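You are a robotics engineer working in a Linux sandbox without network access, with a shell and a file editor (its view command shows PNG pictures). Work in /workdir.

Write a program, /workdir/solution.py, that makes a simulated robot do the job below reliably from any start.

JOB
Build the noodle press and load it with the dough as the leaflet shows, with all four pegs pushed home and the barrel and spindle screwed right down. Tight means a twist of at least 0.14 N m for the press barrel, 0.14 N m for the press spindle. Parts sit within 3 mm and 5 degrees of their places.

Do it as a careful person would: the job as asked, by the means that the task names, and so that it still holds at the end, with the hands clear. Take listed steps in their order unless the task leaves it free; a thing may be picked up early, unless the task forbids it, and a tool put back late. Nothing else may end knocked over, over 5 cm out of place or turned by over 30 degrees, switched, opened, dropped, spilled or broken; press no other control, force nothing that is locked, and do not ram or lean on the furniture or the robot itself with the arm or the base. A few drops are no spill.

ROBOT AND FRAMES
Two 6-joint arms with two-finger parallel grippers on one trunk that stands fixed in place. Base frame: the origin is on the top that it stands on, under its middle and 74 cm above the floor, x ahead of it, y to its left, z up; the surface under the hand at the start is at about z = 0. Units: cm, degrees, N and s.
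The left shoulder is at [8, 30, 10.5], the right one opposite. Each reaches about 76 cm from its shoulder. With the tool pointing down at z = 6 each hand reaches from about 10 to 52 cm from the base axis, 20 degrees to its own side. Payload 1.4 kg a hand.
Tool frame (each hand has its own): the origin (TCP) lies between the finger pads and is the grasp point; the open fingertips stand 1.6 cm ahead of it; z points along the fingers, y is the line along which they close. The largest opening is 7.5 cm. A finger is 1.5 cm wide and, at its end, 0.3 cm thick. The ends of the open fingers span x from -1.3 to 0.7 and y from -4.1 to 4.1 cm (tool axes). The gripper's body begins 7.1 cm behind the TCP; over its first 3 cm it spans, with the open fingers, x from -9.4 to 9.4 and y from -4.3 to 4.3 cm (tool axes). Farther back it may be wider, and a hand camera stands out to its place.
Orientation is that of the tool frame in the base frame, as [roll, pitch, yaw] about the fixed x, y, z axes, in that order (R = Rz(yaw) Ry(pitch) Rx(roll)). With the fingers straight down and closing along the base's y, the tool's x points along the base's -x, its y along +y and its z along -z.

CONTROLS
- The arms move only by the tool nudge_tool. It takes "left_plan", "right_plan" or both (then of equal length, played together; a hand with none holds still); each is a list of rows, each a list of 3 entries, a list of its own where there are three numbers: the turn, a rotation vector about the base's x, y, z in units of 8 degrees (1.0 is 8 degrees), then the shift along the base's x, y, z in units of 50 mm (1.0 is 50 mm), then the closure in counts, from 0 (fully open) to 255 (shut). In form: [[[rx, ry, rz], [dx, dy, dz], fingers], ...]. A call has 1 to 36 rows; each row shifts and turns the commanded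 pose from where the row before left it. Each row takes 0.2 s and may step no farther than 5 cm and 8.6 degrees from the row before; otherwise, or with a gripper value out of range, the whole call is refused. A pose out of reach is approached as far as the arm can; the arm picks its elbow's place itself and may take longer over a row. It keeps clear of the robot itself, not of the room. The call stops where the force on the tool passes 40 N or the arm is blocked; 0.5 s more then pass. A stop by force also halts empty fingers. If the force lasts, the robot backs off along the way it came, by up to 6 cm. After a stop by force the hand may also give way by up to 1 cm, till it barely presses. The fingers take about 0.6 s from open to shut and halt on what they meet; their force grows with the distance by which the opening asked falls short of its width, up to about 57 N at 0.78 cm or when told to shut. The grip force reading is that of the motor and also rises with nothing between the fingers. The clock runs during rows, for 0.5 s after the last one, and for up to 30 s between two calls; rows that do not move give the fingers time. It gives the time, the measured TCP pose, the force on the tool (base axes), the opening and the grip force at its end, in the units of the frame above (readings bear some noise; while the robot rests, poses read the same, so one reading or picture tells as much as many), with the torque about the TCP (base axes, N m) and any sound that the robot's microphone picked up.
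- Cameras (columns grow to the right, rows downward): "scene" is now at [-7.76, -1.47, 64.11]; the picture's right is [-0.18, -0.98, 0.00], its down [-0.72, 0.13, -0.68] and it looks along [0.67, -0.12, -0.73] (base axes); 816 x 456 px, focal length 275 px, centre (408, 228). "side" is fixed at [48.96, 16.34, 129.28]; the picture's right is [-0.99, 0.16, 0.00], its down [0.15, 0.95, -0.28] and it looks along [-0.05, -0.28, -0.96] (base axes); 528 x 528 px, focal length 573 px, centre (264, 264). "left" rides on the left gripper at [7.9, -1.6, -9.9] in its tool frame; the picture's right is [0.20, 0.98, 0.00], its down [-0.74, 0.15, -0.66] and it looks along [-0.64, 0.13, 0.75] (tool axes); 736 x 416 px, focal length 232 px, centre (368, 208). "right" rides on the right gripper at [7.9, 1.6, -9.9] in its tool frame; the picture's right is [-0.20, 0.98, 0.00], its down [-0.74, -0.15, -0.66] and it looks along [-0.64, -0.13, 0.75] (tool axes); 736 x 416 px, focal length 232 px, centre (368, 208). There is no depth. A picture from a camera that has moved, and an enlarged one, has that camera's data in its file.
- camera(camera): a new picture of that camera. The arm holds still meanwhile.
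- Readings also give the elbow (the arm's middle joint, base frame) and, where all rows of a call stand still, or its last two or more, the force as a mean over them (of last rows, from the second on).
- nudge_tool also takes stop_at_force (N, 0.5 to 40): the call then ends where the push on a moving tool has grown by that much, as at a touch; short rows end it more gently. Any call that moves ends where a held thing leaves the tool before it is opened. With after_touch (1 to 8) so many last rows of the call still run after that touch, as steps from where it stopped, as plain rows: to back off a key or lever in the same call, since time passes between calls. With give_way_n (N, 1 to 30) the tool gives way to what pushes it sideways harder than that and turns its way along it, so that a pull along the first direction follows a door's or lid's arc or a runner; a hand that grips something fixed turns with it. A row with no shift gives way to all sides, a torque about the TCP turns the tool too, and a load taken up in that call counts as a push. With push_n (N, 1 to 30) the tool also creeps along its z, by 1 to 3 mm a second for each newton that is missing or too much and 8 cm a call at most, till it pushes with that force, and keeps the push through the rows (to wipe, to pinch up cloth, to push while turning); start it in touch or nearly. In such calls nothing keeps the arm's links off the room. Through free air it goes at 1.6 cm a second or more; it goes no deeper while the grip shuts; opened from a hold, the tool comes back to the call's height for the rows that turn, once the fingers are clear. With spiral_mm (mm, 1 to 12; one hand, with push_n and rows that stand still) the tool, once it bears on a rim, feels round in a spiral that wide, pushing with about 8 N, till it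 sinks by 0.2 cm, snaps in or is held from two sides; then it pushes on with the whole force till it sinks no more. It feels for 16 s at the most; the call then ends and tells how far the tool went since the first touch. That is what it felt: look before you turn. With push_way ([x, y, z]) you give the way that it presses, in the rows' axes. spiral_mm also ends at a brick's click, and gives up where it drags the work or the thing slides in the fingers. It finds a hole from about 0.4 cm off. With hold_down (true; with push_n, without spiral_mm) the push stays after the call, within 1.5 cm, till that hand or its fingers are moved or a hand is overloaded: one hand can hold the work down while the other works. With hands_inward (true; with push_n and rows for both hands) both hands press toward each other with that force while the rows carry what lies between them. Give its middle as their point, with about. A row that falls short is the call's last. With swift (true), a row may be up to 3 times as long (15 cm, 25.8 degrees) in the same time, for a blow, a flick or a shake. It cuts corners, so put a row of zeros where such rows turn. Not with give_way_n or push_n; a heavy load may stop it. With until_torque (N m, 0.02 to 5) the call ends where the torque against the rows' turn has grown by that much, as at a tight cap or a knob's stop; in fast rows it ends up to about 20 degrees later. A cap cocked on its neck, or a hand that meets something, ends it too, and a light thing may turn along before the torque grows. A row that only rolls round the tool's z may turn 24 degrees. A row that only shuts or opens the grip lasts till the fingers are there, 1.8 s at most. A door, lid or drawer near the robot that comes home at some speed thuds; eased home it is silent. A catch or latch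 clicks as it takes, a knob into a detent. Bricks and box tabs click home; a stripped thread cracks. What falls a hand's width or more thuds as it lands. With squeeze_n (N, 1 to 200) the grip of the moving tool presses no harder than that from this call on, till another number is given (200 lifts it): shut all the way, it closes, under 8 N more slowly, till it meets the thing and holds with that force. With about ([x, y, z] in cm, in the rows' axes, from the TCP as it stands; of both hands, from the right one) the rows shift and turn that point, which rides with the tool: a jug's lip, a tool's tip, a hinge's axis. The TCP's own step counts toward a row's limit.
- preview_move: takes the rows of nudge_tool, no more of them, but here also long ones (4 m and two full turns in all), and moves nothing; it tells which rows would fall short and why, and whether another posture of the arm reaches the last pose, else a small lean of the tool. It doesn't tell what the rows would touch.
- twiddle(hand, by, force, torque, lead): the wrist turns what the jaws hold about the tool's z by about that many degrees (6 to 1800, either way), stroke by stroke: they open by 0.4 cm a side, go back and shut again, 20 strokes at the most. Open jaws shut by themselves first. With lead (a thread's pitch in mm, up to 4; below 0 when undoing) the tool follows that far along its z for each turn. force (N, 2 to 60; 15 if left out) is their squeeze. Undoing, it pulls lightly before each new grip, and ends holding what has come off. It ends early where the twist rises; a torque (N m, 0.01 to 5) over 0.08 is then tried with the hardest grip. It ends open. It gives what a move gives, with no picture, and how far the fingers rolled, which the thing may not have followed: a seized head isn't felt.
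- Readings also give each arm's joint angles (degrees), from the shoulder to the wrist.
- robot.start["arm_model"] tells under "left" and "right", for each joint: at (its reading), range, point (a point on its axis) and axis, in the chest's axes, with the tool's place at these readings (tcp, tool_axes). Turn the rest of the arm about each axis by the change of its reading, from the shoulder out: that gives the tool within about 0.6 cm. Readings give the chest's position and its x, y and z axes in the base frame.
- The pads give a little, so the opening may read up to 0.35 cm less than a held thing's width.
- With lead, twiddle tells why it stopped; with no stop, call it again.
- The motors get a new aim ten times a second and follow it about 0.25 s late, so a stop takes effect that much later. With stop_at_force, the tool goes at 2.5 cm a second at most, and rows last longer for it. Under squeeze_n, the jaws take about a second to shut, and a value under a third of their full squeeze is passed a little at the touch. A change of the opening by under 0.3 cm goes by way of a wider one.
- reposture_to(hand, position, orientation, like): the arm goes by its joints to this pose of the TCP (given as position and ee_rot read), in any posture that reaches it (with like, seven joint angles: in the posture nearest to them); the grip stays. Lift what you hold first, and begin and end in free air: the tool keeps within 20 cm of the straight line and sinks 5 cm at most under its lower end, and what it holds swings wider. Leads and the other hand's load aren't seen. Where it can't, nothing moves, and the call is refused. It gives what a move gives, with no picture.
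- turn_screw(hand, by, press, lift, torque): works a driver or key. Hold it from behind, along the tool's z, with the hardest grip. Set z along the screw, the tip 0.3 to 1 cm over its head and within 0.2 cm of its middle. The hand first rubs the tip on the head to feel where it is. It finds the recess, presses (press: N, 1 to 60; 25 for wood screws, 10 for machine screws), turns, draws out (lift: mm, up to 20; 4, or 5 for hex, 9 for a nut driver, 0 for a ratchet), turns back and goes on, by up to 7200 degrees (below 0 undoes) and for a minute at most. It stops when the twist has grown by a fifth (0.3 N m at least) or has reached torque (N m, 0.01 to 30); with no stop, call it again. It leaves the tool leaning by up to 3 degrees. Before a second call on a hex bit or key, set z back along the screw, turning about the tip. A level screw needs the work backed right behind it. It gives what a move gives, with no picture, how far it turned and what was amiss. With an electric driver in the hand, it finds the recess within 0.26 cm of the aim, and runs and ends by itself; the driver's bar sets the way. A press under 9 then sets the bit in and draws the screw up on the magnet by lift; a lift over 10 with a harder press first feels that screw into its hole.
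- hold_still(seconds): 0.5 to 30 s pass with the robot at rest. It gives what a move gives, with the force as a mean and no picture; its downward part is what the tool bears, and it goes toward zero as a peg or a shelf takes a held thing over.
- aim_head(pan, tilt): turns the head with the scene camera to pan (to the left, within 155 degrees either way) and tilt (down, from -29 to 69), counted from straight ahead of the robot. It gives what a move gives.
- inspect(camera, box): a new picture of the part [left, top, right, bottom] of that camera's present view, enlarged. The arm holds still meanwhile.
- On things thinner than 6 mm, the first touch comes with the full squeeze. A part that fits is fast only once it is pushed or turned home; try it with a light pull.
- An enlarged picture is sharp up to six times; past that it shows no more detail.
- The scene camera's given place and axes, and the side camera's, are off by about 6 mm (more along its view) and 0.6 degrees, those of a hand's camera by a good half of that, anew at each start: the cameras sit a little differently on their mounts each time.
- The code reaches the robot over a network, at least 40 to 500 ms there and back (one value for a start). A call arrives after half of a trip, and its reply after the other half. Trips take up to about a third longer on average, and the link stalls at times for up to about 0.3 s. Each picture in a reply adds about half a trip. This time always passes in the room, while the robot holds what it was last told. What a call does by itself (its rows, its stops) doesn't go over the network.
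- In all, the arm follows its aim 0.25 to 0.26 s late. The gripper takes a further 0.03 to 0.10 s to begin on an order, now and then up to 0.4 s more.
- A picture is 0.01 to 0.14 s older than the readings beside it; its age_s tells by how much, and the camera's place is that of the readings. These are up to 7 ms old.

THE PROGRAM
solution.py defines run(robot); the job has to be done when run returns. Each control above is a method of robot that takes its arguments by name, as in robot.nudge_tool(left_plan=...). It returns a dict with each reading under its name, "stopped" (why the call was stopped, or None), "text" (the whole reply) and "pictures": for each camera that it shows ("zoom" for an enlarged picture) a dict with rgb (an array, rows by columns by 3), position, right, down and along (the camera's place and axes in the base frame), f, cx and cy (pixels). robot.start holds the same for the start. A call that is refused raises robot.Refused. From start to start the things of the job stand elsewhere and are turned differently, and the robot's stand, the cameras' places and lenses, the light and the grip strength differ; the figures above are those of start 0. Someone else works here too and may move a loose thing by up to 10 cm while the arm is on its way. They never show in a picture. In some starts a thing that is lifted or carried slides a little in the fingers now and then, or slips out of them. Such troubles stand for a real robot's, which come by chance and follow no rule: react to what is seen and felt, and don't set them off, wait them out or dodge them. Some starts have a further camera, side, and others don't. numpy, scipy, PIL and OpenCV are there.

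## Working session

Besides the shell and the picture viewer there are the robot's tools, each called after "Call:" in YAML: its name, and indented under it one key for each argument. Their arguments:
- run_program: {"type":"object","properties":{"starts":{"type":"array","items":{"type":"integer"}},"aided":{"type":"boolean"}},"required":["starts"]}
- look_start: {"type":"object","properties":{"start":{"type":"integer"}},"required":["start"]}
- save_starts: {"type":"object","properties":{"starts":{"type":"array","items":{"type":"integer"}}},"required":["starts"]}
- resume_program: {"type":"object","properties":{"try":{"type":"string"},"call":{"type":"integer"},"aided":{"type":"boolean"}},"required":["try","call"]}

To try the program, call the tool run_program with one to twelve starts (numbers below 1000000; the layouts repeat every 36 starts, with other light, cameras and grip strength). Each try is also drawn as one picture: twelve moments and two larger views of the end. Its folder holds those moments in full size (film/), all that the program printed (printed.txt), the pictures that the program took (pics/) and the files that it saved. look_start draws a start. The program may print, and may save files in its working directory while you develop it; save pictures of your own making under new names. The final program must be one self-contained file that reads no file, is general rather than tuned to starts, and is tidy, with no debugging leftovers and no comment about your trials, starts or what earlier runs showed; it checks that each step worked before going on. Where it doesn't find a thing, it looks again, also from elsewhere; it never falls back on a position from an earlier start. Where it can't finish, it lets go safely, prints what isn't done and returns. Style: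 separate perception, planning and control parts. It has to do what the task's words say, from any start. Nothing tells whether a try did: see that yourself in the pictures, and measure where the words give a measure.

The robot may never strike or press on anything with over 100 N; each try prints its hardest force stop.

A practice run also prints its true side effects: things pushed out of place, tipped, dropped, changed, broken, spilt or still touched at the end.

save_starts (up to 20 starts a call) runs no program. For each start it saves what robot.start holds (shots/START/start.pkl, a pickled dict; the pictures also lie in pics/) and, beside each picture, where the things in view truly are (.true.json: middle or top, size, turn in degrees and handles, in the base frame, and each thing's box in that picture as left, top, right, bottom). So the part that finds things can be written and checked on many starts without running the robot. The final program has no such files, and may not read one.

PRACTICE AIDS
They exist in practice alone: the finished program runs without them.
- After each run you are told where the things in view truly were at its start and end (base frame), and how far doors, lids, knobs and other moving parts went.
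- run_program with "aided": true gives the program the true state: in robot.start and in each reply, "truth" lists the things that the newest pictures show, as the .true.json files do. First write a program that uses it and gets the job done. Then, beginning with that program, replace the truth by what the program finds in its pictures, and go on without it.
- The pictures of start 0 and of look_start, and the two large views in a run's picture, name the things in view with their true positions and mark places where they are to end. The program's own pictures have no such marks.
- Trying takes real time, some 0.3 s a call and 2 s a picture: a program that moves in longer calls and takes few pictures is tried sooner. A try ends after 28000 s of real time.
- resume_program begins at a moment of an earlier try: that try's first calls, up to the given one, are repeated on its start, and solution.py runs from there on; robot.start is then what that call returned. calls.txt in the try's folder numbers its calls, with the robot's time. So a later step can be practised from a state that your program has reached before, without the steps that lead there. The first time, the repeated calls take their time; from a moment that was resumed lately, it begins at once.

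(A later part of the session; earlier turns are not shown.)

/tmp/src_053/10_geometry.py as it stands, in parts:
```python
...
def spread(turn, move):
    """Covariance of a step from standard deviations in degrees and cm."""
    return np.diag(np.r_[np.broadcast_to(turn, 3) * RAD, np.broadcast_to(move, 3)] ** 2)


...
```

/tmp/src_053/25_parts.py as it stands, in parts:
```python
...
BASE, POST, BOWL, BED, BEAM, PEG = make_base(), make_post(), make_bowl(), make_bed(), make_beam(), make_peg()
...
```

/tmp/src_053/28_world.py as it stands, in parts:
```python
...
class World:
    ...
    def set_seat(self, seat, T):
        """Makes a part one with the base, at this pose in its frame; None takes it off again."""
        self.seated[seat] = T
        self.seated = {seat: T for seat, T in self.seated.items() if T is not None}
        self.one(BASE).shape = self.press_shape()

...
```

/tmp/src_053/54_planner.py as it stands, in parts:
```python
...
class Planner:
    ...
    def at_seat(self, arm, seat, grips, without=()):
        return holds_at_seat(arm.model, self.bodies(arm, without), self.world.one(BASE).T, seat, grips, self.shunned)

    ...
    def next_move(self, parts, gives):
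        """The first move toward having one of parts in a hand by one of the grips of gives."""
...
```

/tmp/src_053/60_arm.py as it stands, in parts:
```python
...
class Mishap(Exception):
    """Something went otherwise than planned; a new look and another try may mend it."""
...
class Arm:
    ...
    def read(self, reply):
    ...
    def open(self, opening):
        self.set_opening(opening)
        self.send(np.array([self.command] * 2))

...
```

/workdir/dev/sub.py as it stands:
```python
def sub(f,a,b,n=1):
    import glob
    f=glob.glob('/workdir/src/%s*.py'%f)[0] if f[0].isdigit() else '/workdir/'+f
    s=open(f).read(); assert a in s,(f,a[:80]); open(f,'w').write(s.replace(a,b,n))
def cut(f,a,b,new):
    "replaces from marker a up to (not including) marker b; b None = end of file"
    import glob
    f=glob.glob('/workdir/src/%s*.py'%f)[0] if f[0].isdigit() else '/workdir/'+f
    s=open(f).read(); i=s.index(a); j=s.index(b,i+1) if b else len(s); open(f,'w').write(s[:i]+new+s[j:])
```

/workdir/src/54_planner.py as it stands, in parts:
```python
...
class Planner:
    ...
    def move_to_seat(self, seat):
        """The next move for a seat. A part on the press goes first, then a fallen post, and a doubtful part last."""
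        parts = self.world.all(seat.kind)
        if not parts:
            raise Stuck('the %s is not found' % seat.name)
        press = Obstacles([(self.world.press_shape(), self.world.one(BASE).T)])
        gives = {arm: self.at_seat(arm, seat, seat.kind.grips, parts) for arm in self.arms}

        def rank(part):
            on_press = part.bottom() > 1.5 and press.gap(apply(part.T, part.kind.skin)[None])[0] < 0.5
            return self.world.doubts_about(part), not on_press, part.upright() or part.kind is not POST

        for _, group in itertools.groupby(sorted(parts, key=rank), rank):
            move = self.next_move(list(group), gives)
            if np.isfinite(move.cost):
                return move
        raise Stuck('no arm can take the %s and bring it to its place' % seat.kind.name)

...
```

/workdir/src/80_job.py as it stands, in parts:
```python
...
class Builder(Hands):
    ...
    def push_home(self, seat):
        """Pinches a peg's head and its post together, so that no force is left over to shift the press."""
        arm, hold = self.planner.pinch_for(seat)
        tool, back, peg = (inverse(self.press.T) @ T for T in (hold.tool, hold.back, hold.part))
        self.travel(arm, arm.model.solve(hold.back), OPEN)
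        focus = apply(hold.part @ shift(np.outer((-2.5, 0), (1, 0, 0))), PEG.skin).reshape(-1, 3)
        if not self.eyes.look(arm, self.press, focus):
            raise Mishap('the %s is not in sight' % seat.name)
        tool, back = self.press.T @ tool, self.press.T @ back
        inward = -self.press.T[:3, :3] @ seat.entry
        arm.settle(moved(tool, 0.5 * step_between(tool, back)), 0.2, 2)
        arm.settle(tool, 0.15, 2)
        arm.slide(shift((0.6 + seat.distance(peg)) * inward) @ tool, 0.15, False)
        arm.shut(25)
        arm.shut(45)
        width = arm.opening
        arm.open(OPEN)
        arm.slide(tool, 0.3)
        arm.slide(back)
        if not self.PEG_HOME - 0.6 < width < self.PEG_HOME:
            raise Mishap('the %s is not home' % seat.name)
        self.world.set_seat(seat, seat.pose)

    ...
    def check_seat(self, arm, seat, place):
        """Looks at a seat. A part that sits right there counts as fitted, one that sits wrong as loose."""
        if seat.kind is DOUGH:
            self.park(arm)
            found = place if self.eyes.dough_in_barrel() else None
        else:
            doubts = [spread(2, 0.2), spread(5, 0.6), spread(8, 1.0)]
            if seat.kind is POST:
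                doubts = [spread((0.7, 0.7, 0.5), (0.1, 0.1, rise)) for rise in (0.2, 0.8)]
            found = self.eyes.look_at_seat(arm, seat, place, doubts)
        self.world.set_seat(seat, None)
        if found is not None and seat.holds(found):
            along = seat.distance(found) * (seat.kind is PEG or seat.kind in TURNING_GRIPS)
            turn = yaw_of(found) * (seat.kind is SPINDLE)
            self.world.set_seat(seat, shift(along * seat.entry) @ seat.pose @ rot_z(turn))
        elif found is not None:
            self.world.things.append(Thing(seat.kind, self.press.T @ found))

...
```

```bash
cd /workdir; cat src/32_finder.py; cat src/52_holds.py; grep -n "def spread" -A8 src/*.py; grep -n "def locate" -A32 src/30_fit.py
```

```text
# ======================================================================
# Perception: finding things
# ======================================================================

# Mean and spread of log(red / green), log(green / blue) and log(green), against the grey of the table.
COLOURS = {'red wood': ((0.42, 0.33, -0.75), (0.075, 0.12, 0.65)),
           'pale wood': ((0.27, 0.50, -0.2), (0.055, 0.085, 0.6)),
           'tray wood': ((0.16, 0.29, -0.1), (0.04, 0.06, 0.5)),
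           'dark wood': ((0.18, 0.09, -1.0), (0.07, 0.09, 0.4)),
           'brass': ((0.33, 1.25, -0.4), (0.16, 0.36, 0.9)),
           'white': ((0.02, 0.05, 0.5), (0.05, 0.09, 0.35)),
           'steel': ((0.0, -0.01, -0.3), (0.04, 0.05, 0.8))}
SHADED_COLOURS = dict(COLOURS, white=((0.02, 0.05, 0.0), (0.1, 0.2, 0.8)))      # the table passes for this white
TABLE = np.array([(-6, -74), (68, 68)])


def grid(low, high, step):
    xs, ys = (np.arange(a, b + step / 2, step) for a, b in zip(low, high))
    return np.stack(np.meshgrid(xs, ys, [0.0]), -1).reshape(-1, 3)


class Colours:
    """How well each pixel of a view matches each material, from 0 to 1."""

    def __init__(self, view, colours):
        self.view, self.colours = view, colours
        self.logs = np.log(cv2.GaussianBlur(view.rgb, (0, 0), 0.8).astype(np.float32) + 4)
        table = grid((5, -55), (66, 55), 1.0)
        table = table[view.inside(view.project(table)) & (view.local(table)[:, 2] > 3)]
        table = table[~view.covered(table)]
        values = sample(self.logs, view.project(table)[None])[0] if len(table) > 200 else self.logs[::8, ::8]
        values = values.reshape(-1, 3)
        for tolerance in (0.3, 0.1):
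            self.grey = np.median(values, 0) if tolerance < 0.2 else np.zeros(3)
            tint = np.ptp(values - self.grey, axis=1)
            values = values[tint <= max(tolerance, np.percentile(tint, 5))]
        self.grey = np.median(values, 0)

    def match(self, colour, points):
        """The match at the pixels of points, given as an array of shape (rows, columns, 3)."""
        pixels = self.view.project(points)
        cells = np.clip(np.round(pixels), 0, self.view.size - 1).astype(int)
        red, green, blue = np.moveaxis(self.logs[cells[..., 1], cells[..., 0]] - self.grey, -1, 0)
        mean, width = self.colours[colour]
        off = sum(((value - m) / w) ** 2 for value, m, w in zip((red - green, green - blue, green), mean, width))
        return np.where(self.view.inside(pixels, 0), 1 / (1 + (off / 5) ** 3), 0.0)


def resting_spread(world, thing, move, turn):
    """How far a thing's pose may be off: it lies flat, unless it lies across a tray's rim."""
    corners = apply(thing.T, thing.shape.vertices())
    floors = world.floor_at(corners[corners[:, 2] < corners[:, 2].min() + 1.2])
    leans = thing.kind in KIT and (np.ptp(floors) > 0 or 4 < tilt_of(thing.T) < 170)
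    tilt, rise = (5.0, 0.35) if leans else (0.15, 0.04)
    if thing.kind.period == 0 and abs(thing.T[2, 2]) > 0.9:
        turn = 0.01
    return spread((tilt, tilt, turn), (move, move, rise))


def edge_on_spread(T, move):
    """How far a post may be off; as it is gripped edge-on, a picture then tells little of its distance and turn."""
    axes = np.kron(np.eye(2), T[:3, :3])
    return axes @ spread((0.15, 0.15, 0.3), (move, 0.04, 0.04)) @ axes.T


class Finder:
    """Finds things in a view by their colours and edges."""

    def __init__(self, view, world, colours=COLOURS):
        self.view, self.world, self.colours = view, world, Colours(view, colours)

    def guesses(self, kind, rest, area):
        """The few poses in an area at which a thing that rests so looks most likely."""
        view, size = self.view, np.ptp(apply(rest, kind.shape.vertices()), axis=0)
        step = float(np.clip(size[:2].min() / 8, 0.4, 0.7)) if kind in KIT else 1.0
        spots = grid(*area, step)
        leaflet = Obstacles([(LEAFLET, tray.T) for tray in self.world.all(FITTINGS_TRAY)])
        spots = spots[self.world.over_table(spots, 1.5) & (leaflet.gap(spots[:, None] + 3 * UP) > -0.8)]
        spots[:, 2] = self.world.floor_at(spots) * (kind in KIT)
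        if kind.bulk < 12:
            spots = np.concatenate([spots] + [apply(T, grid((-11.5, -half), (11.5, half), step))
                                              for T, half in self.world.ledges()])
        middles = spots + UP * size[2] / 2
        around = grid((-1, -1), (1, 1), 1) * size[:2].min() * 0.3
        likely = (self.colours.match(kind.colour, middles[:, None] + around).mean(1) > 0.15)
        spots = spots[likely & (view.local(middles)[:, 2] > 4)]
        spots = spots[~view.covered(spots + UP * size[2] / 2)]
        if kind.period == 0 and abs(rest[2, 2]) > 0.9:
            sight_lines = spots - view.eye
            poses = shift(spots) @ rot_z(np.arctan2(sight_lines[:, 1], sight_lines[:, 0]) / RAD) @ rest
        else:
            pace = min(15.0, 1.5 * step / (size[:2].max() / 2) / RAD)
            yaws = np.arange(0, kind.period if rest is ORIGIN else 360, pace) if kind in KIT else np.arange(-130, -50, pace)
            poses = (shift(spots)[:, None] @ rot_z(yaws) @ rest).reshape(-1, 4, 4)
        colour = np.concatenate([self.colours.match(kind.colour, apply(some, kind.core)).mean(1)
                                 for some in np.array_split(poses, len(poses) // 5000 + 1)])
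        beside = spots[:, None] + UP * size[2] / 2 + 0.8 * kind.bulk * rot_z(np.arange(0, 360, 45))[:, :3, 0]
        beside = self.colours.match(kind.colour, beside).mean(1).repeat(len(poses) // max(len(spots), 1))
        chosen = np.argsort((kind.bulk < 12) * 0.5 * beside - colour)[:12000]
        chosen = chosen[colour[chosen] > 0.3]
        poses, score = poses[chosen], np.sqrt(colour[chosen])
        eyes = (inverse(poses) @ np.r_[view.eye, 1])[:, :3]
        _, groups = np.unique(np.round(unit(eyes) * 4) @ [1, 10, 100], return_inverse=True)
        for group in np.unique(groups):
            members = np.flatnonzero(groups == group)
            points, tangents, weights = kind.shape.visible_edges(eyes[members].mean(0), 90)
            pixels = view.project(apply(poses[members], points))
            ahead = view.project(apply(poses[members], points + 0.1 * tangents))
            edges = view.edge_map(0.75 * step * view.pixels_per_cm(poses[members[0], :3, 3]))
            score[members] *= edges.at(pixels, ahead - pixels) @ weights / weights.sum()
        picks = []
        if kind is POST and rest is ORIGIN:
            picks = [tray.T @ slot for tray in self.world.all(FRAME_TRAY) for slot in RACK]
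        while len(picks) < 2 + 2 * KIT.get(kind, 1) and len(score) and score.max() > 0.04:
            picks.append(poses[score.argmax()])
            near = np.linalg.norm(poses[:, :3, 3] - picks[-1][:3, 3], axis=1) < 3 * step
            score[near & (np.sum(poses[:, :3, :3] * picks[-1][:3, :3], (1, 2)) > 2)] = 0
        return picks

    def rate(self, thing, others):
        """Lays a thing on the view's edges, and tells how well the view bears it out, from 0 to 1."""
        sight = Sight(self.view, thing.shape, thing, [(other.shape, other) for other in others])
        doubt = resting_spread(self.world, thing, 0.5, min(25, 150 / thing.kind.bulk))
        quality = locate([sight], thing, [doubt, doubt], (0.35, 0.15))
        if thing.kind is SPINDLE:
            quality = find_bar([sight], thing, 0.4)
        self.world.set_on_floor(thing, self.view.eye - thing.centre)
        return quality * self.looks_like(thing, sight)

    def looks_like(self, thing, sight):
        """Near 1 if enough of the thing is in sight and has its colour."""
        core = apply(thing.T, thing.kind.core)
        seen = self.view.inside(self.view.project(core)) & ~sight.hidden(core)
        if seen.mean() < 0.3:
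            return 0.0
        colour = self.colours.match(thing.kind.colour, core[seen]).mean()
        return float(min(1.0, 0.15 + 1.2 * colour) * min(1.0, 0.55 + 0.6 * seen.mean()))

    def shows(self, points, without=None):
        """Which points the view shows, for all that is known to stand in the way."""
        others = [(thing.shape, thing) for thing in self.world.things if thing is not without]
        hidden = Sight(self.view, None, None, others).hidden(points)
        return self.view.inside(self.view.project(points)) & (self.view.local(points)[:, 2] > 3) & ~hidden

    def review(self):
        """Forgets the parts that the view should show and doesn't, and follows those that have shifted."""
        for thing in list(self.world.things):
            if self.shows(apply(thing.T, thing.kind.core), thing).mean() > (0.6 if thing.kind in KIT else 0.2):
                seen = copy.copy(thing)
                if self.rate(seen, [other for other in self.world.things if other is not thing]) < 0.42:
                    if thing.kind in KIT:
                        self.world.things.remove(thing)
                elif length(seen.centre - thing.centre) > 0.5:
                    thing.T = seen.T

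    def find_trays(self):
        """Finds both trays, and from them how high and how level the camera truly is."""
        trays = [Thing(kind, T) for kind, ys in ((FRAME_TRAY, (5, 66)), (FITTINGS_TRAY, (-60, -5)))
                 for T in self.guesses(kind, ORIGIN, np.c_[(24, 50), ys])[:1]]
        for tray in trays:
            tray.cov = resting_spread(self.world, tray, 3, 8)
        self.view.camera.cov = spread(0.7, 0.7)
        qualities = fit([Sight(self.view, tray.shape, tray) for tray in trays], (1.2, 0.8, 0.5, 0.3, 0.15))
        self.view.camera.cov = None
        self.world.things += [Thing(tray.kind, tray.T) for tray, quality in zip(trays, qualities) if quality > 0.4]

    def find(self, wanted, area=TABLE):
        """Adds to the world what it finds of the wanted kinds, up to so many of each."""
        wanted, added = dict(wanted), []
        for lying, good in ((False, 0.54), (True, 0.6)):
            found = []
            for kind in (kind for kind, count in wanted.items() if count > 0):
                for rest in kind.rests[1:] if lying else kind.rests[:1]:
                    found += [self.world.new_thing(kind, T) for T in self.guesses(kind, rest, area)]
            rated = [(self.rate(thing, self.world.things), thing) for thing in found]
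            for score, thing in sorted(rated, key=lambda pair: -pair[0] - 0.004 * pair[1].kind.bulk):
                if score > good - 0.1 and wanted[thing.kind] > 0 and not self.clashes(thing):
                    if self.rate(thing, self.world.things) > good and not self.clashes(thing):
                        self.world.things.append(thing)
                        added.append(thing)
                        wanted[thing.kind] -= not self.world.doubts_about(thing)
        return added

    def clashes(self, thing):
        """Whether a thing would be off the table, inside another, or only another's picture."""
        core, eye = apply(thing.T, thing.kind.core), self.view.eye
        holders = [tray for tray in self.world.all(FITTINGS_TRAY)
                   if thing.kind is SPINDLE and thing.upright() and length(apply(tray.T, SOCKET) - thing.T[:3, 3]) < 1.5]
        for shape, T in self.world.bodies(holders):
            roughly_known = shape in (LEAFLET, FIXTURES)
            if np.mean(Obstacles([(shape, T)]).gap(core[:, None]) < -0.1) > (0.3 if roughly_known else 0.15):
                return True
        behind = eye + 2 * (core - eye)
        for other in self.world.things:
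            if other.kind.colour == thing.kind.colour or (thing.kind is DIE and other.kind in (BED, BEAM, BASE)):
                back = inverse(other.T)
                if other.shape.hides(apply(back, eye), apply(back, behind)).mean() > 0.6:
                    return True
        return False


# ======================================================================
# Planning: how to hold a part, and where to put it
# ======================================================================

# A hold: the tool's pose on the part, the part's pose, and where the empty hand comes from or leaves to.
Hold = namedtuple('Hold', 'cost grip tool part back')
FINGER_GAP = 0.9
BACK_OFF = 4.5
HOVER = 2.2         # the base is carried so high
STANDOFF = 1.2      # a part waits so far from the press before it goes in


def opening_for(width, gap=FINGER_GAP):
    return np.minimum(width + 2 * gap, OPEN)


def best_holds(room, grips, poses, way, shunned, gap=FINGER_GAP, extra=0.0, from_above=False):
    """For each grip the best hold on a part at one of poses, from which it can be shifted along way.

    Holds near the shunned poses of the tool, at which something has gone wrong, cost more.
    A hand that comes from above sees more of a small part than one that comes along its fingers."""
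    tools = poses @ np.array([grip.pose for grip in grips])[:, None]
    poses = np.broadcast_to(poses, tools.shape)
    widths = np.array([grip.width for grip in grips])[:, None] + np.zeros(tools.shape[:2])

    def add(cost, moved_tools, opening, share):
        alive = np.isfinite(cost)
        cost = cost.copy()
        if alive.any():
            cost[alive] += share * room.cost(moved_tools[alive], opening[alive])
        return cost

    cost = add(np.zeros(widths.shape) + extra, tools, opening_for(widths, gap), 1.0)
    alive = np.isfinite(cost)
    if room.handles and alive.any():
        cost[alive] += np.where(room.catches(tools[alive], widths[alive]), np.inf, 0)
    for T in shunned:
        cost += 2.5 * ((np.linalg.norm(tools[..., :3, 3] - T[:3, 3], axis=-1) < 7)
                       & (np.sum(tools[..., :3, :3] * T[:3, :3], (-1, -2)) > 1 + 2 * np.cos(14 * RAD)))
    for offset in way:
        cost = add(cost, shift(offset) @ tools, widths, 0.7 / len(way))
    backward = -tools[..., :3, 2]
    options = []
    level_way = unit(backward * [1, 1, 0] + 0.1 * UP)
    prices = (0.5, 0.0, 0.7) if from_above else (0.0, 0.1, 0.2)
    for direction, lean, price in zip((backward, UP + 0 * backward, level_way), (0, 0, 10), prices):
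        option = np.where(np.sum(direction * backward, -1) < 0.55, np.inf, cost + price)
        back, half_way = (shift(share * BACK_OFF * direction) @ tools @ rot_y(-share * lean) for share in (1, 0.5))
        for stop in (back, half_way):
            option = add(option, stop, opening_for(widths, gap), 0.25)
        options.append((option, back))
    costs, backs = (np.array(values) for values in zip(*options))
    holds = []
    for g, grip in enumerate(grips):
        option, p = np.unravel_index(costs[:, g].argmin(), costs[:, g].shape)
        holds.append(Hold(costs[option, g, p], grip, tools[g, p], poses[g, p], backs[option, g, p]))
    return holds


def lift_for(kind):
    """How far a part is raised from the table."""
    return {POST: 3.5, SPINDLE: 3.7, BASE: HOVER}.get(kind, 2.5)


def way_up(kind, T, bodies):
    """The shifts by which a part is taken up from T. It has to come clear of the press; a peg first leaves its post."""
    if kind is BASE or T[2, 3] < BASE_TOP:
        return [lift_for(kind) * UP]
    obstacles, skin = Obstacles(bodies), apply(T, kind.skin)
    pulls = np.outer(np.arange(0, 4.5 if kind is PEG else 0.1, 0.5), -T[:3, 0])
    pull = pulls[np.argmax(obstacles.gap(skin + pulls[:, None] + 1.2 * UP) > 0.4)]
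    lifts = pull + np.outer(np.arange(lift_for(kind), 20), UP)
    lift = lifts[np.argmax(obstacles.gap(skin + lifts[:, None]) > 0.1)]
    return [pull, lift] if pull.any() else [lift]


ASKEW = np.array(list(itertools.product((0, -15, 15, -28, 28), (0, -10, 10))))      # degrees of turn and of lean


def askew_poses(grip):
    """Poses beside a peg's own from which the shutting fingers turn it into this grip."""
    pad, across = apply(grip.pose, (0.1, 0, 0.9)), np.cross(grip.pose[:3, 1], UP)
    rise = np.abs(np.sin(ASKEW[:, 1] * RAD)) * (grip.width / 2 + 1.2)
    return shift(np.outer(rise, UP)) @ turned_about(pad, UP, ASKEW[:, 0]) @ turned_about(pad, across, ASKEW[:, 1])


def holds_on_table(model, bodies, floor, kind, T, grips, shunned=(), askew=False):
    """The holds for picking a part up at T, or for putting it down there."""
    room = Room(model, bodies, [(kind.shape, T)], floor)
    poses = np.array([askew_poses(grip) for grip in grips]) if askew else kind.turns
    extra = np.abs(ASKEW) @ (0.03, 0.12) if askew else 0.0
    *pull, lift = way_up(kind, T, bodies)
    way = [*pull, *np.linspace(sum(pull, 0 * UP), lift, int(lift[2] / 4) + 2)[1:]]
    return best_holds(room, grips, T @ poses, way, shunned, extra=extra, from_above=kind is PEG)


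def holds_at_seat(model, bodies, press, seat, grips, shunned=()):
    """The holds for bringing a part to its seat."""
    T = press @ shift(seat.offset(seat.drop)) @ seat.pose
    distances = np.linspace(seat.drop, seat.travel + STANDOFF, int((seat.travel - seat.drop) / 4) + 2)[1:]
    way = [press[:3, :3] @ (seat.offset(distance) - seat.offset(seat.drop)) for distance in distances]
    room = Room(model, bodies, [(seat.kind.shape, T)])
    return best_holds(room, grips, T @ seat.kind.turns, way, shunned, 0.5)
src/10_geometry.py:138:def spread(turn, move):
src/10_geometry.py-139-    """Covariance of a step from standard deviations in degrees and cm."""
src/10_geometry.py-140-    return np.diag(np.r_[np.broadcast_to(turn, 3) * RAD, np.broadcast_to(move, 3)] ** 2)
src/10_geometry.py-141-
src/10_geometry.py-142-
src/10_geometry.py-143-def carried_over(cov, offset):
src/10_geometry.py-144-    """The covariance of a step for a point that lies at an offset from the one that it is given for."""
src/10_geometry.py-145-    lever = np.eye(6)
src/10_geometry.py-146-    lever[3:, :3] = np.cross(np.eye(3), offset).T
271:def locate(sights, estimate, doubts, reaches, good=0.74):
272-    """Fits one thing to its sights; while that fits badly, wider doubts are searched. Gives the quality."""
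273-    start, results = estimate.T, []
274-    for stage, doubt in enumerate(doubts):
275-        estimate.T, estimate.cov = start, doubt
276-        if stage:
277-            align(sights[-1:], estimate, 400)
278-        results.append((fit(sights, reaches, {estimate: start})[-1] - 0.02 * stage, estimate.T))
279-        if results[-1][0] > good:
280-            break
281-    quality, estimate.T = max(results, key=lambda result: result[0])
282-    estimate.cov = None
283-    fit(sights, reaches[-1:])
284-    return quality
```

```bash
cd /workdir; cat dev/b.sh dev/r1.py; ls dev; sed -n 1,200p dev/harness.py | head -220
```

```text
#!/bin/sh
# builds solution.py from src, the harness and a dev script
cd /workdir; cat src/*.py dev/harness.py "$@" > solution.py; python -c "import ast;ast.parse(open('/workdir/solution.py').read())"
Job.TRIES=9
def _id(seat): return LEAFLET_ORDER.index(seat)
wrapm(Builder,'fit_part',lambda s,r,dt,seat: dump(s,'s%02d'%_id(seat)))
for _n in ('push_home','screw_down'): wrapm(Builder,_n,lambda s,r,dt,seat: dump(s,'t%02d'%_id(seat)))
def run(robot):
    job=Job(Rob(robot))
    try:
        at=resume(job)
        if not at:
            job.get_ready(); dump(job,'ready'); at='ready'
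        if at=='ready':
            job.insist(job.place_base); dump(job,'base')
        job.planner.reserved=job.planner.site[None]
        done=len(job.world.seated)
        if at[0]=='s' and (LEAFLET_ORDER[done-1].kind is PEG or LEAFLET_ORDER[done-1].kind in TURNING_GRIPS): done-=1
        job.steps_left=LEAFLET_ORDER[done:]
        job.assemble(); job.withdraw(); log('DONE'); print('DONE')
    except Exception: log(_tb.format_exc()); print(_tb.format_exc()[-100:])
_search0=Hands.search
def _search(self,*a):
    _search0(self,*a)
    _ST['ns']=_ST.get('ns',0)+1 if self.world.missing() else 0
    if _ST['ns']>2: raise SystemError('dev: search failed thrice')
Hands.search=_search
armdata.pkl
b.sh
det.py
det2.py
dry.py
dry2.py
dry3.py
e1.py
e2.py
e3.py
e4.py
e_dough.py
f1.py
f2.py
f3.py
f4.py
f5.py
f6.py
f7.py
f8.py
f9.py
harness.py
inject.py
k.py
kin.py
l.sh
lib.py
m1.py
m2.py
m3.py
maps.py
match.py
mk.sh
off.py
pano.py
pfit.py
pv.py
r1.py
r2.py
r3.py
r4.py
r5.py
r6.py
r7.py
sheet.py
site.py
sub.py
sv.py
t1.py
t2.py
t3.py
t4.py
t5.py
t6.py
t7.py
tl.py


# ---- dev harness ----
import pickle as _pk, time as _tm, os as _os, traceback as _tb, builtins as _bi
np.set_printoptions(precision=2,suppress=True,linewidth=220)
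cv2.setNumThreads(1)
_LOG=open('log.txt','w'); _T0=_tm.time(); _ST=dict(calls=0,time=0,last=None,pic=0)
def log(*a): _LOG.write('#%d t%.0f '%(_ST['calls'],_ST['time'])+' '.join(('%.2f'%x if isinstance(x,(float,np.floating)) else str(x)) for x in a)+'\n'); _LOG.flush()
def ps(T): return '(%.2f %.2f %.2f y%.1f t%.1f)'%(*T[:3,3],yaw_of(T),tilt_of(T))
def dv(A,B): s=step_between(A,B); return '[%.2f %.2f %.2f | %.1f %.1f %.1f]'%(*s[3:],*(s[:3]/RAD))
class Rob:
    def __init__(s,r): s.r=r; s.start=r.start; s.Refused=r.Refused; _ST['last']=r.start; _ST['time']=r.start['time']
    def __getattr__(s,n):
        def f(**k):
            out=getattr(s.r,n)(**k); _ST['calls']+=1
            if 'time' in out: _ST['time']=out['time']
            if 'left_position' in out: _ST['last']=out
            if out.get('truth'): _ST['truth']=out['truth']
            if out.get('stopped'): log('STOPPED',out['stopped'])
            snd=[l for l in out.get('text','').split('\n') if 'sound' in l.lower() or 'hear' in l.lower()]
            snd+=[l for l in out.get('text','').split('\n') if l and not l.startswith(('left_','right_','time','chest','head','left joints allow','right joints allow','{'))]
            snd=[l for l in snd if not (out.get('stopped') and l.startswith(out['stopped'][:20]))]
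            if snd and n=='nudge_tool': log('TEXT',snd)
            return out
        return f
def wrapm(cls,name,after=None,before=None):
    f=getattr(cls,name)
    def g(self,*a,**k):
        if before: before(self,*a,**k)
        t=_tm.process_time(); r=f(self,*a,**k)
        if after: after(self,r,_tm.process_time()-t,*a,**k)
        return r
    setattr(cls,name,g)
def _fl(self,r,dt,postures,pace=1.0,free=True,**k):
    L=_ST['last']; log('   mv',self.side[0],'free' if free else 'CONT',ps(self.tool),'miss',dv(self.model.tool(self.aim),self.tool),'F',L[self.side+'_wrist_force'],'M',L[self.side+'_wrist_torque'],'op %.2f'%self.opening,k or '')
wrapm(Arm,'follow',_fl)
wrapm(Arm,'shut',lambda s,r,dt,*a: log('   shut',s.side,a,s.opening,_ST['last'][s.side+'_finger_force']))
_FITS=[]; _fit0=fit
def fit(sights,*a,**k):
    r=_fit0(sights,*a,**k); _FITS.extend(s for s in sights if s.view.size[0]<1000); del _FITS[:-120]; return r
def overlay(name,views):
    ims=[]
    for v in views:
        im=v.rgb.copy(); last={}
        for s in _FITS:
            if s.view.rgb is v.rgb and hasattr(s,'points'): last[(id(s.shape),)+tuple(np.round(s.pose.T[:2,3]/3))]=s
        for s in last.values():
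            if len(s.points):
                for p,w in zip(s.view.project(apply(s.pose.T,s.points)),s.support): cv2.circle(im,(int(p[0]*16),int(p[1]*16)),8,(0,255,0) if w>.5 else (255,0,255),-1,cv2.LINE_AA,4)
        ims.append(im)
    cv2.imwrite(name+'.jpg',np.concatenate(ims,1)[...,::-1],[cv2.IMWRITE_JPEG_QUALITY,92])
def _lb(self,arm,thing=None,*a,**k): _ST['b']=(arm.tool,thing.T if thing else None,arm.held.T if arm.held else None); _ST['q']=[]
def _la(self,r,dt,arm,thing=None,*a,**k):
    b=_ST['b']; n='k%04d'%_ST['calls']
    log('  LOOK',n,arm.side,r,'q',' '.join(_ST['q']),'tool',dv(b[0],arm.tool),(thing.kind.name+dv(b[1],thing.T)) if thing else '',('held '+dv(b[2],arm.held.T)) if arm.held and b[2] is not None else '','cpu %.1f'%dt)
    overlay(n,self.views)
wrapm(Eyes,'look',_la,_lb)
wrapm(Eyes,'look_from_head',lambda s,r,dt,arm,f:(_ST['q'].append('HEAD %s'%[round(x.quality(),2) for x in _FITS[-2:]]),_la(s,r,dt,arm)),lambda s,arm,f:_lb(s,arm))
for _n in ('measure_held','place_camera','measure'):
    wrapm(Eyes,_n,(lambda n: lambda s,r,dt,*a,**k: _ST.setdefault('q',[]).append('%s=%.2f'%(n[-4:],r[0] if isinstance(r,tuple) else r)))(_n))
wrapm(Eyes,'identify',lambda s,r,dt,t,v,q: log('  IDENTIFY',t.kind.name,q,'->',r,ps(t.T),'cpu %.1f'%dt))
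wrapm(Eyes,'calibrate_fingers',lambda s,r,dt,arm: log('  fingers',arm.side,r,dv(ArmModel(arm.side).mount,arm.model.mount)))
wrapm(Finder,'find',lambda s,r,dt,*a,**k: log('  FOUND',[(t.kind.name,ps(t.T)) for t in r] if len(r)<6 else len(r),'cpu %.1f'%dt))
def _mv(s,m,dt,*a): m.arm and log(' PLAN',m.arm.side,m.part.kind.name,ps(m.part.T),'cost %.1f'%m.cost,'grip',([g.pose is m.take.grip.pose for g in m.part.kind.grips+m.part.kind.spare]+[True]).index(True),'w%.1f'%m.take.grip.width,'tool tilt %.0f head %.0f'%(180-tilt_of(m.take.tool),azimuth(-m.take.tool[:3,0]+m.take.tool[:3,2])),'put',ps(m.put) if m.put is not None else None,'cpu %.1f'%dt)
wrapm(Planner,'next_move',_mv); wrapm(Planner,'move_off_site',_mv)
wrapm(Planner,'choose_site',lambda s,r,dt: log(' SITE',ps(s.site),'cpu %.1f'%dt))
wrapm(Room,'route',lambda s,r,dt,*a,**k: log('   route',len(r),'cpu %.1f'%dt) if len(r)>2 else None)
_KINDS={k.name:k for k in list(KIT)+[FRAME_TRAY,FITTINGS_TRAY]}
def dump(job,name):
    th=lambda t:(t.kind.name,t.T)
    d=dict(things=[th(t) for t in job.world.things],site=job.planner.site,scene=job.eyes.scene.T if job.eyes.scene else None,calls=_ST['calls'],seated=[(s.name,T) for s,T in job.world.seated.items()],left=len(job.steps_left),
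      arms=[dict({k:v for k,v in vars(a).items() if isinstance(v,(np.ndarray,int,float,bool))},model={k:v for k,v in vars(a.model).items() if k!='linkage'},held=th(a.held) if a.held else None,grip=tuple(a.grip) if a.grip else None) for a in job.arms])
    _pk.dump({n:(v.rgb.shape,v.f,v.centre) for n,v in job.eyes.lenses.items()},open('lenses.pkl','wb'))
    _pk.dump(d,open('st_%s.pkl'%name,'wb')); log('STATE',name,'real %.0f'%(_tm.time()-_T0),'rss',__import__('resource').getrusage(0).ru_maxrss//1024)
def load(job,path):
    d=_pk.load(open(path,'rb')); mk=lambda t:Thing(_KINDS[t[0]],t[1])
    job.world.things[:]=[mk(t) for t in d['things']]; job.planner.site=d['site']; job.eyes.scene=Estimate(d['scene']); _ST['calls']=d['calls']
    job.steps_left=LEAFLET_ORDER[14-d.get('left',14-len(d['seated'])):]
    for n,T in d['seated']: job.world.set_seat([s for s in LEAFLET_ORDER if s.name==n][0],T)
    S0=_pk.load(open(_os.path.dirname(path)+'/lenses.pkl','rb')) if _os.path.exists(_os.path.dirname(path)+'/lenses.pkl') else {}
    for n,(sh,f,c) in S0.items(): job.eyes.lenses[n]=View(dict(rgb=np.zeros(sh,np.uint8),f=f,cx=c[0]+.5,cy=c[1]+.5),job.eyes.scene)
    for a,x in zip(job.arms,d['arms']):
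        vars(a.model).update(x.pop('model')); h=x.pop('held'); g=x.pop('grip'); vars(a).update(x); a.held=mk(h) if h else None; a.grip=Grip(*g) if g else None; pass
def resume(job):
    "finds the saved state whose arm postures are those of robot.start"
    import glob
    if job.robot.start['time']<1: return None
    start=_os.getcwd().split('_start')[-1].split('_')[0]; best=[]
    for f in glob.glob('/workdir/runs/*_start%s*/st_*.pkl'%start):
        d=_pk.load(open(f,'rb')); best.append((round(sum(np.abs(a.q-x['q']).max() for a,x in zip(job.arms,d['arms'])),1),f))
    e,f=min(best)
    if _os.path.exists('/workdir/dev/force.txt'):
        f=open('/workdir/dev/force.txt').read().strip(); keep=[(a.q,a.aim,a.command,a.opening) for a in job.arms]; load(job,f)
        for a,k in zip(job.arms,keep): a.q,a.aim,a.command,a.opening=k
        log('RESUMED',f,'forced'); return f.split('st_')[-1][:-4]
    load(job,f); log('RESUMED',f,e); return f.split('st_')[-1][:-4]
Job.report=staticmethod(lambda e: log('MISHAP',type(e).__name__,e,' < '.join(f.name for f in _tb.extract_tb(e.__traceback__)[::-1] if f.name!='g')))
wrapm(Finder,'review',lambda s,r,dt: log('  REVIEW missing',[k.name for k in s.world.missing()],'cpu %.1f'%dt) or cv2.imwrite('v%04d.jpg'%_ST['calls'],s.view.rgb[...,::-1]))
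wrapm(Arm,'shake_loose',lambda s,r,dt: log('   mv shake',dv(s.model.tool(s.aim),s.tool),'off %.2f'%s.off(s.model.tool(s.aim))))
def _se(s,r,dt,arm,seat,place,*a): n='k%04d'%_ST['calls']; log('  CHECK',n,seat.name,'q',' '.join(_ST.get('q',[])[-3:]),*((dv(place,r),ps(r),seat.holds(r)) if r is not None else ('NONE',))); overlay(n,s.views)
wrapm(Eyes,'look_at_seat',_se)
wrapm(Eyes,'dough_in_barrel',lambda s,r,dt: (log('  CHECK k%04d dough'%_ST['calls'],r),overlay('k%04d'%_ST['calls'],s.views)))
wrapm(Eyes,'hand_views',lambda s,r,dt,*a: setattr(s,'views',r))
wrapm(Eyes,'head_view',lambda s,r,dt,*a: setattr(s,'views',[r]))
wrapm(Builder,'stroke',lambda s,r,dt,sc,sq: log('STROKE',sc.seat.name,'sq',sq,'h',sc.height(),'head',sc.heading()-sc.last,'twist',r,ps(s.press.T)))
wrapm(Builder,'push_in',lambda s,r,dt,f: log(' PUSHED',f.seat.name,r,'dist',f.distance()))
wrapm(Builder,'lower_dough',lambda s,r,dt,f: log(' PUSHED',f.seat.name,r,'dist',f.distance()))
wrapm(Builder,'wiggle',lambda s,r,dt,f,d: log(' WIGGLE',f.seat.name,d,'dist',f.distance()))
wrapm(Planner,'move_along',lambda s,m,dt,way: log(' PLAN base',m.arm.side,'cost',m.cost,len(m.put),'of',len(way),'tilt %.0f'%(180-tilt_of(m.take.tool)),ps(way[0]),ps(way[-1]),'cpu %.1f'%dt))
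wrapm(Finder,'looks_like',lambda s,r,dt,t,si: _ST.setdefault('q',[]).append('col=%.2f'%r) if si.shape is None else None)
```

```bash
cd /workdir; python - <<'E'
exec(open('/workdir/dev/sub.py').read())
sub('80',"""                doubts = [spread((0.7, 0.7, 0.5), (0.1, 0.1, rise)) for rise in (0.2, 0.8)]
""","""                doubts = [spread((0.7, 0.7, 0.5), (0.1, 0.1, rise)) for rise in (0.2, 0.8)]
            if seat.kind is PEG:      # seen end-on it hardly shows its lean, but it lies on a board
                doubts = [spread((1, 1, turn), (move, move, 0.06)) for turn, move in ((2, 0.2), (5, 0.6), (10, 1.0))]
""")
sub('80',"""        if not self.PEG_HOME - 0.6 < width < self.PEG_HOME:
            raise Mishap('the %s is not home' % seat.name)
""","""        if width < self.PEG_HOME - 0.6:
            self.world.set_seat(seat, None)
            raise Mishap('the %s is not in its post' % seat.name)
        if width > self.PEG_HOME:
            raise Mishap('the %s is not home' % seat.name)
""")
sub('54',"""        gives = {arm: self.at_seat(arm, seat, seat.kind.grips, parts) for arm in self.arms}

        def rank""","""
        def rank""")
sub('54',"""            move = self.next_move(list(group), gives)
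""","""            group = list(group)
            move = self.next_move(group, {arm: self.at_seat(arm, seat, seat.kind.grips, group) for arm in self.arms})
""")
E
awk '/^#520 /,/^#720 /' runs/053_start47/log.txt | grep -v "mv \|route" | cut -c1-210
```

```text
#522 t1024   LOOK k0522 left True q mera=0.76 sure=0.81 tool [-0.03 -0.11 -0.06 | -0.1 0.0 0.2] plunger[0.01 0.04 -0.05 | 0.0 -0.0 -0.0]  cpu 0.2
#526 t1032    shut left (25, 0.0) 1.92 22.40
#530 t1039   LOOK k0530 left True q held=0.83 mera=0.79 sure=0.78 tool [0.01 -0.18 0.01 | -0.1 -0.0 -0.0] base[0.21 0.17 0.03 | -0.0 -0.1 0.2] held [-0.08 -0.01 0.03 | 0.1 -0.0 -0.1] cpu 0.3
#532 t1043  PUSHED plunger True dist -0.05
#538 t1049   CHECK k0538 plunger q mera=0.79 sure=0.77 sure=0.85 [-0.02 0.01 -0.06 | -0.1 0.2 0.0] (-0.02 0.01 15.07 y75.0 t0.2) True
#538 t1049 STATE s09 real 1270 rss 354
#538 t1049  PLAN left beam (47.30 27.64 -0.06 y-60.6 t0.1) cost 1.8 grip 5 w4.2 tool tilt 46 head -61 put None cpu 0.0
#540 t1055   LOOK k0540 left True q mera=0.72 sure=0.81 tool [0.04 -0.06 -0.07 | -0.0 -0.2 0.3] beam[0.85 0.08 -0.03 | -0.2 -0.1 0.4]  cpu 0.2
#542 t1057   LOOK k0542 left True q mera=0.79 sure=0.82 tool [0.03 0.02 0.00 | 0.0 -0.1 0.2] beam[0.02 -0.25 0.01 | -0.0 -0.1 -0.2]  cpu 0.2
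#547 t1066    shut left (200.0, 0.0) 4.16 60.00
#551 t1072   LOOK k0551 left False q held=0.72 HEAD [0.75, 0.23] tool [0.00 0.00 0.00 | 0.0 0.0 0.0]  held [1.52 0.01 0.78 | 0.1 8.7 0.2] cpu 0.4
#551 t1072 MISHAP Mishap the beam and its place are not both in sight line_up < insert < fit_part < do_step < insist
#554 t1080   LOOK k0554 left True q held=0.77 mera=0.79 tool [0.03 -0.08 -0.02 | -0.1 -0.2 0.2]  held [-0.00 0.00 -0.00 | 0.0 -0.0 -0.0] cpu 0.1
#567 t1092   REVIEW missing [] cpu 0.8
#567 t1092   FOUND [] cpu 0.0
#567 t1092  PLAN left beam (50.66 27.80 -0.08 y-60.2 t0.2) cost 4.3 grip 5 w4.2 tool tilt 46 head -60 put None cpu 0.0
#569 t1099   LOOK k0569 left True q mera=0.72 sure=0.79 tool [0.05 -0.02 -0.15 | -0.1 -0.1 0.2] beam[0.94 -0.08 -0.08 | -0.2 -0.2 0.2]  cpu 0.3
#571 t1101   LOOK k0571 left True q mera=0.79 sure=0.79 tool [-0.02 0.00 -0.00 | 0.1 -0.0 0.0] beam[0.01 0.02 0.01 | -0.1 -0.1 0.0]  cpu 0.2
#574 t1107    shut left (200.0, 0.0) 4.16 60.30
#578 t1114   LOOK k0578 left True q held=0.82 HEAD [0.76, 0.84] tool [0.41 0.03 -0.03 | -0.0 0.3 0.1]  held [-0.02 0.02 -0.04 | -0.0 0.2 0.2] cpu 0.2
#581 t1116   LOOK k0581 left True q held=0.83 HEAD [0.76, 0.85] tool [0.05 0.08 -0.01 | -0.1 0.2 0.1]  held [0.00 0.00 -0.00 | -0.0 0.0 0.0] cpu 0.2
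#586 t1129  WIGGLE beam 3.55 dist 4.57
#587 t1130  PUSHED beam False dist 4.56
#590 t1132   LOOK k0590 left False q held=0.73 HEAD [0.73, 0.23] tool [0.00 0.00 0.00 | 0.0 0.0 0.0]  held [0.72 -0.01 0.47 | -0.0 5.5 0.2] cpu 0.3
#590 t1132 MISHAP Mishap the beam and its place are not both in sight line_up < insert < fit_part < do_step < insist
#593 t1140   LOOK k0593 left True q held=0.83 mera=0.79 tool [-0.01 -0.10 -0.01 | -0.1 -0.3 0.1]  held [-0.06 -0.01 0.07 | -0.1 -0.0 -0.1] cpu 0.1
#606 t1152   REVIEW missing [] cpu 0.8
#606 t1152   FOUND [] cpu 0.0
#606 t1152  PLAN left beam (50.52 27.96 -0.08 y-60.3 t0.2) cost 7.1 grip 5 w4.2 tool tilt 46 head -60 put None cpu 0.0
#608 t1159   LOOK k0608 left True q mera=0.73 sure=0.77 tool [-0.04 0.01 -0.11 | -0.0 -0.2 0.3] beam[0.87 -0.07 -0.06 | -0.2 -0.1 0.2]  cpu 0.2
#610 t1161   LOOK k0610 left True q mera=0.80 sure=0.80 tool [-0.08 0.01 -0.01 | 0.0 0.0 0.1] beam[-0.07 -0.00 0.01 | -0.1 -0.1 0.1]  cpu 0.1
#616 t1172    shut left (200.0, 0.0) 4.16 60.10
#620 t1179   LOOK k0620 left True q held=0.74 HEAD [0.74, 0.84] tool [0.26 -0.00 -0.30 | 0.1 0.4 0.0]  held [0.04 0.02 -0.10 | 0.0 0.2 0.2] cpu 0.2
#624 t1183   LOOK k0624 left True q held=0.74 HEAD [0.74, 0.85] tool [0.05 0.01 -0.03 | -0.0 0.2 0.1]  held [0.00 0.00 0.00 | -0.0 0.0 -0.0] cpu 0.2
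#628 t1195  WIGGLE beam 3.36 dist 4.43
#629 t1196  PUSHED beam False dist 4.43
#632 t1198   LOOK k0632 left True q held=0.62 HEAD [0.75, 0.85] tool [0.02 0.18 0.07 | -0.1 0.2 0.2]  held [0.05 0.01 0.03 | -0.2 0.3 0.2] cpu 0.3
#639 t1217  WIGGLE beam 3.40 dist 4.41
#640 t1218  PUSHED beam False dist 4.35
#643 t1220   LOOK k0643 left False q held=0.66 HEAD [0.74, 0.26] tool [0.00 0.00 0.00 | 0.0 0.0 0.0]  held [0.47 -0.01 0.40 | -0.1 4.2 -0.0] cpu 0.3
#643 t1220 MISHAP Mishap the beam and its place are not both in sight line_up < insert < fit_part < do_step < insist
#646 t1228   LOOK k0646 left True q held=0.83 mera=0.79 tool [-0.13 -0.09 -0.02 | -0.1 -0.3 0.1]  held [-0.09 -0.01 -0.07 | 0.1 -0.6 -0.1] cpu 0.1
#659 t1240   REVIEW missing [] cpu 0.6
#659 t1240   FOUND [] cpu 0.0
#659 t1240  PLAN left beam (50.75 27.88 -0.08 y-60.2 t0.2) cost 9.2 grip 5 w4.2 tool tilt 46 head -60 put None cpu 0.0
#661 t1246   LOOK k0661 left False q mera=0.70 sure=0.25 tool [-0.05 -0.01 -0.03 | -0.0 -0.2 0.3] beam[0.00 0.00 0.00 | 0.0 0.0 0.0]  cpu 0.2
#661 t1246 MISHAP Mishap the beam is not where it was approach < pick < make < take_for < fit_part < do_step < insist
#670 t1253   REVIEW missing ['beam'] cpu 0.6
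#670 t1253   FOUND [('beam', '(56.60 24.25 -0.10 y120.1 t0.5)')] cpu 0.9
#670 t1253  PLAN left beam (56.60 24.25 -0.10 y120.1 t0.5) cost 10.9 grip 12 w4.2 tool tilt 50 head -60 put None cpu 0.0
#672 t1261   LOOK k0672 left True q mera=0.73 sure=0.78 tool [-0.07 -0.03 -0.12 | -0.0 -0.0 0.3] beam[1.03 -0.08 -0.06 | -0.4 -0.2 0.0]  cpu 0.1
#674 t1262   LOOK k0674 left True q mera=0.80 sure=0.79 tool [-0.08 -0.01 0.01 | -0.0 -0.1 0.1] beam[-0.07 -0.02 0.02 | -0.1 -0.1 0.1]  cpu 0.1
#680 t1273    shut left (200.0, 0.0) 4.16 59.90
#684 t1281   LOOK k0684 left True q held=0.89 HEAD [0.74, 0.83] tool [-0.02 -0.04 -0.25 | 0.6 0.6 -0.4]  held [-0.22 -0.01 -0.23 | 0.1 -1.2 -0.1] cpu 0.2
#687 t1282   LOOK k0687 left True q held=0.89 HEAD [0.75, 0.84] tool [0.03 0.11 0.02 | 0.0 0.2 0.1]  held [0.00 0.00 -0.00 | 0.0 -0.0 -0.0] cpu 0.2
#694 t1301  WIGGLE beam 3.30 dist 3.17
#697 t1306  PUSHED beam True dist 0.14
#702 t1312   CHECK k0702 beam q mera=0.71 sure=0.78 sure=0.79 [0.03 0.00 -0.00 | 0.2 -0.1 0.1] (0.03 0.00 21.40 y0.1 t0.2) True
#702 t1312 STATE s10 real 1718 rss 427
#702 t1312  PLAN left peg (25.73 -21.80 0.52 y145.2 t0.1) cost 2.1 grip 15 w1.6 tool tilt 47 head -125 put None cpu 0.1
#705 t1318   LOOK k0705 left True q mera=0.75 sure=0.86 tool [0.05 -0.02 -0.07 | -0.3 0.2 0.1] peg[-0.19 0.38 0.03 | 0.0 -0.0 -1.0]  cpu 0.2
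#711 t1330    shut left (200.0, 0.0) 1.46 60.20
#716 t1342   LOOK k0716 left True q held=0.89 mera=0.77 sure=0.85 tool [-0.16 -0.06 0.05 | -0.3 0.1 0.3] base[-0.08 -0.04 -0.03 | -0.1 -0.0 0.3] held [0.12 -0.01 -0.22 | 0.3 0.0 -0.2] cpu 0.2
```

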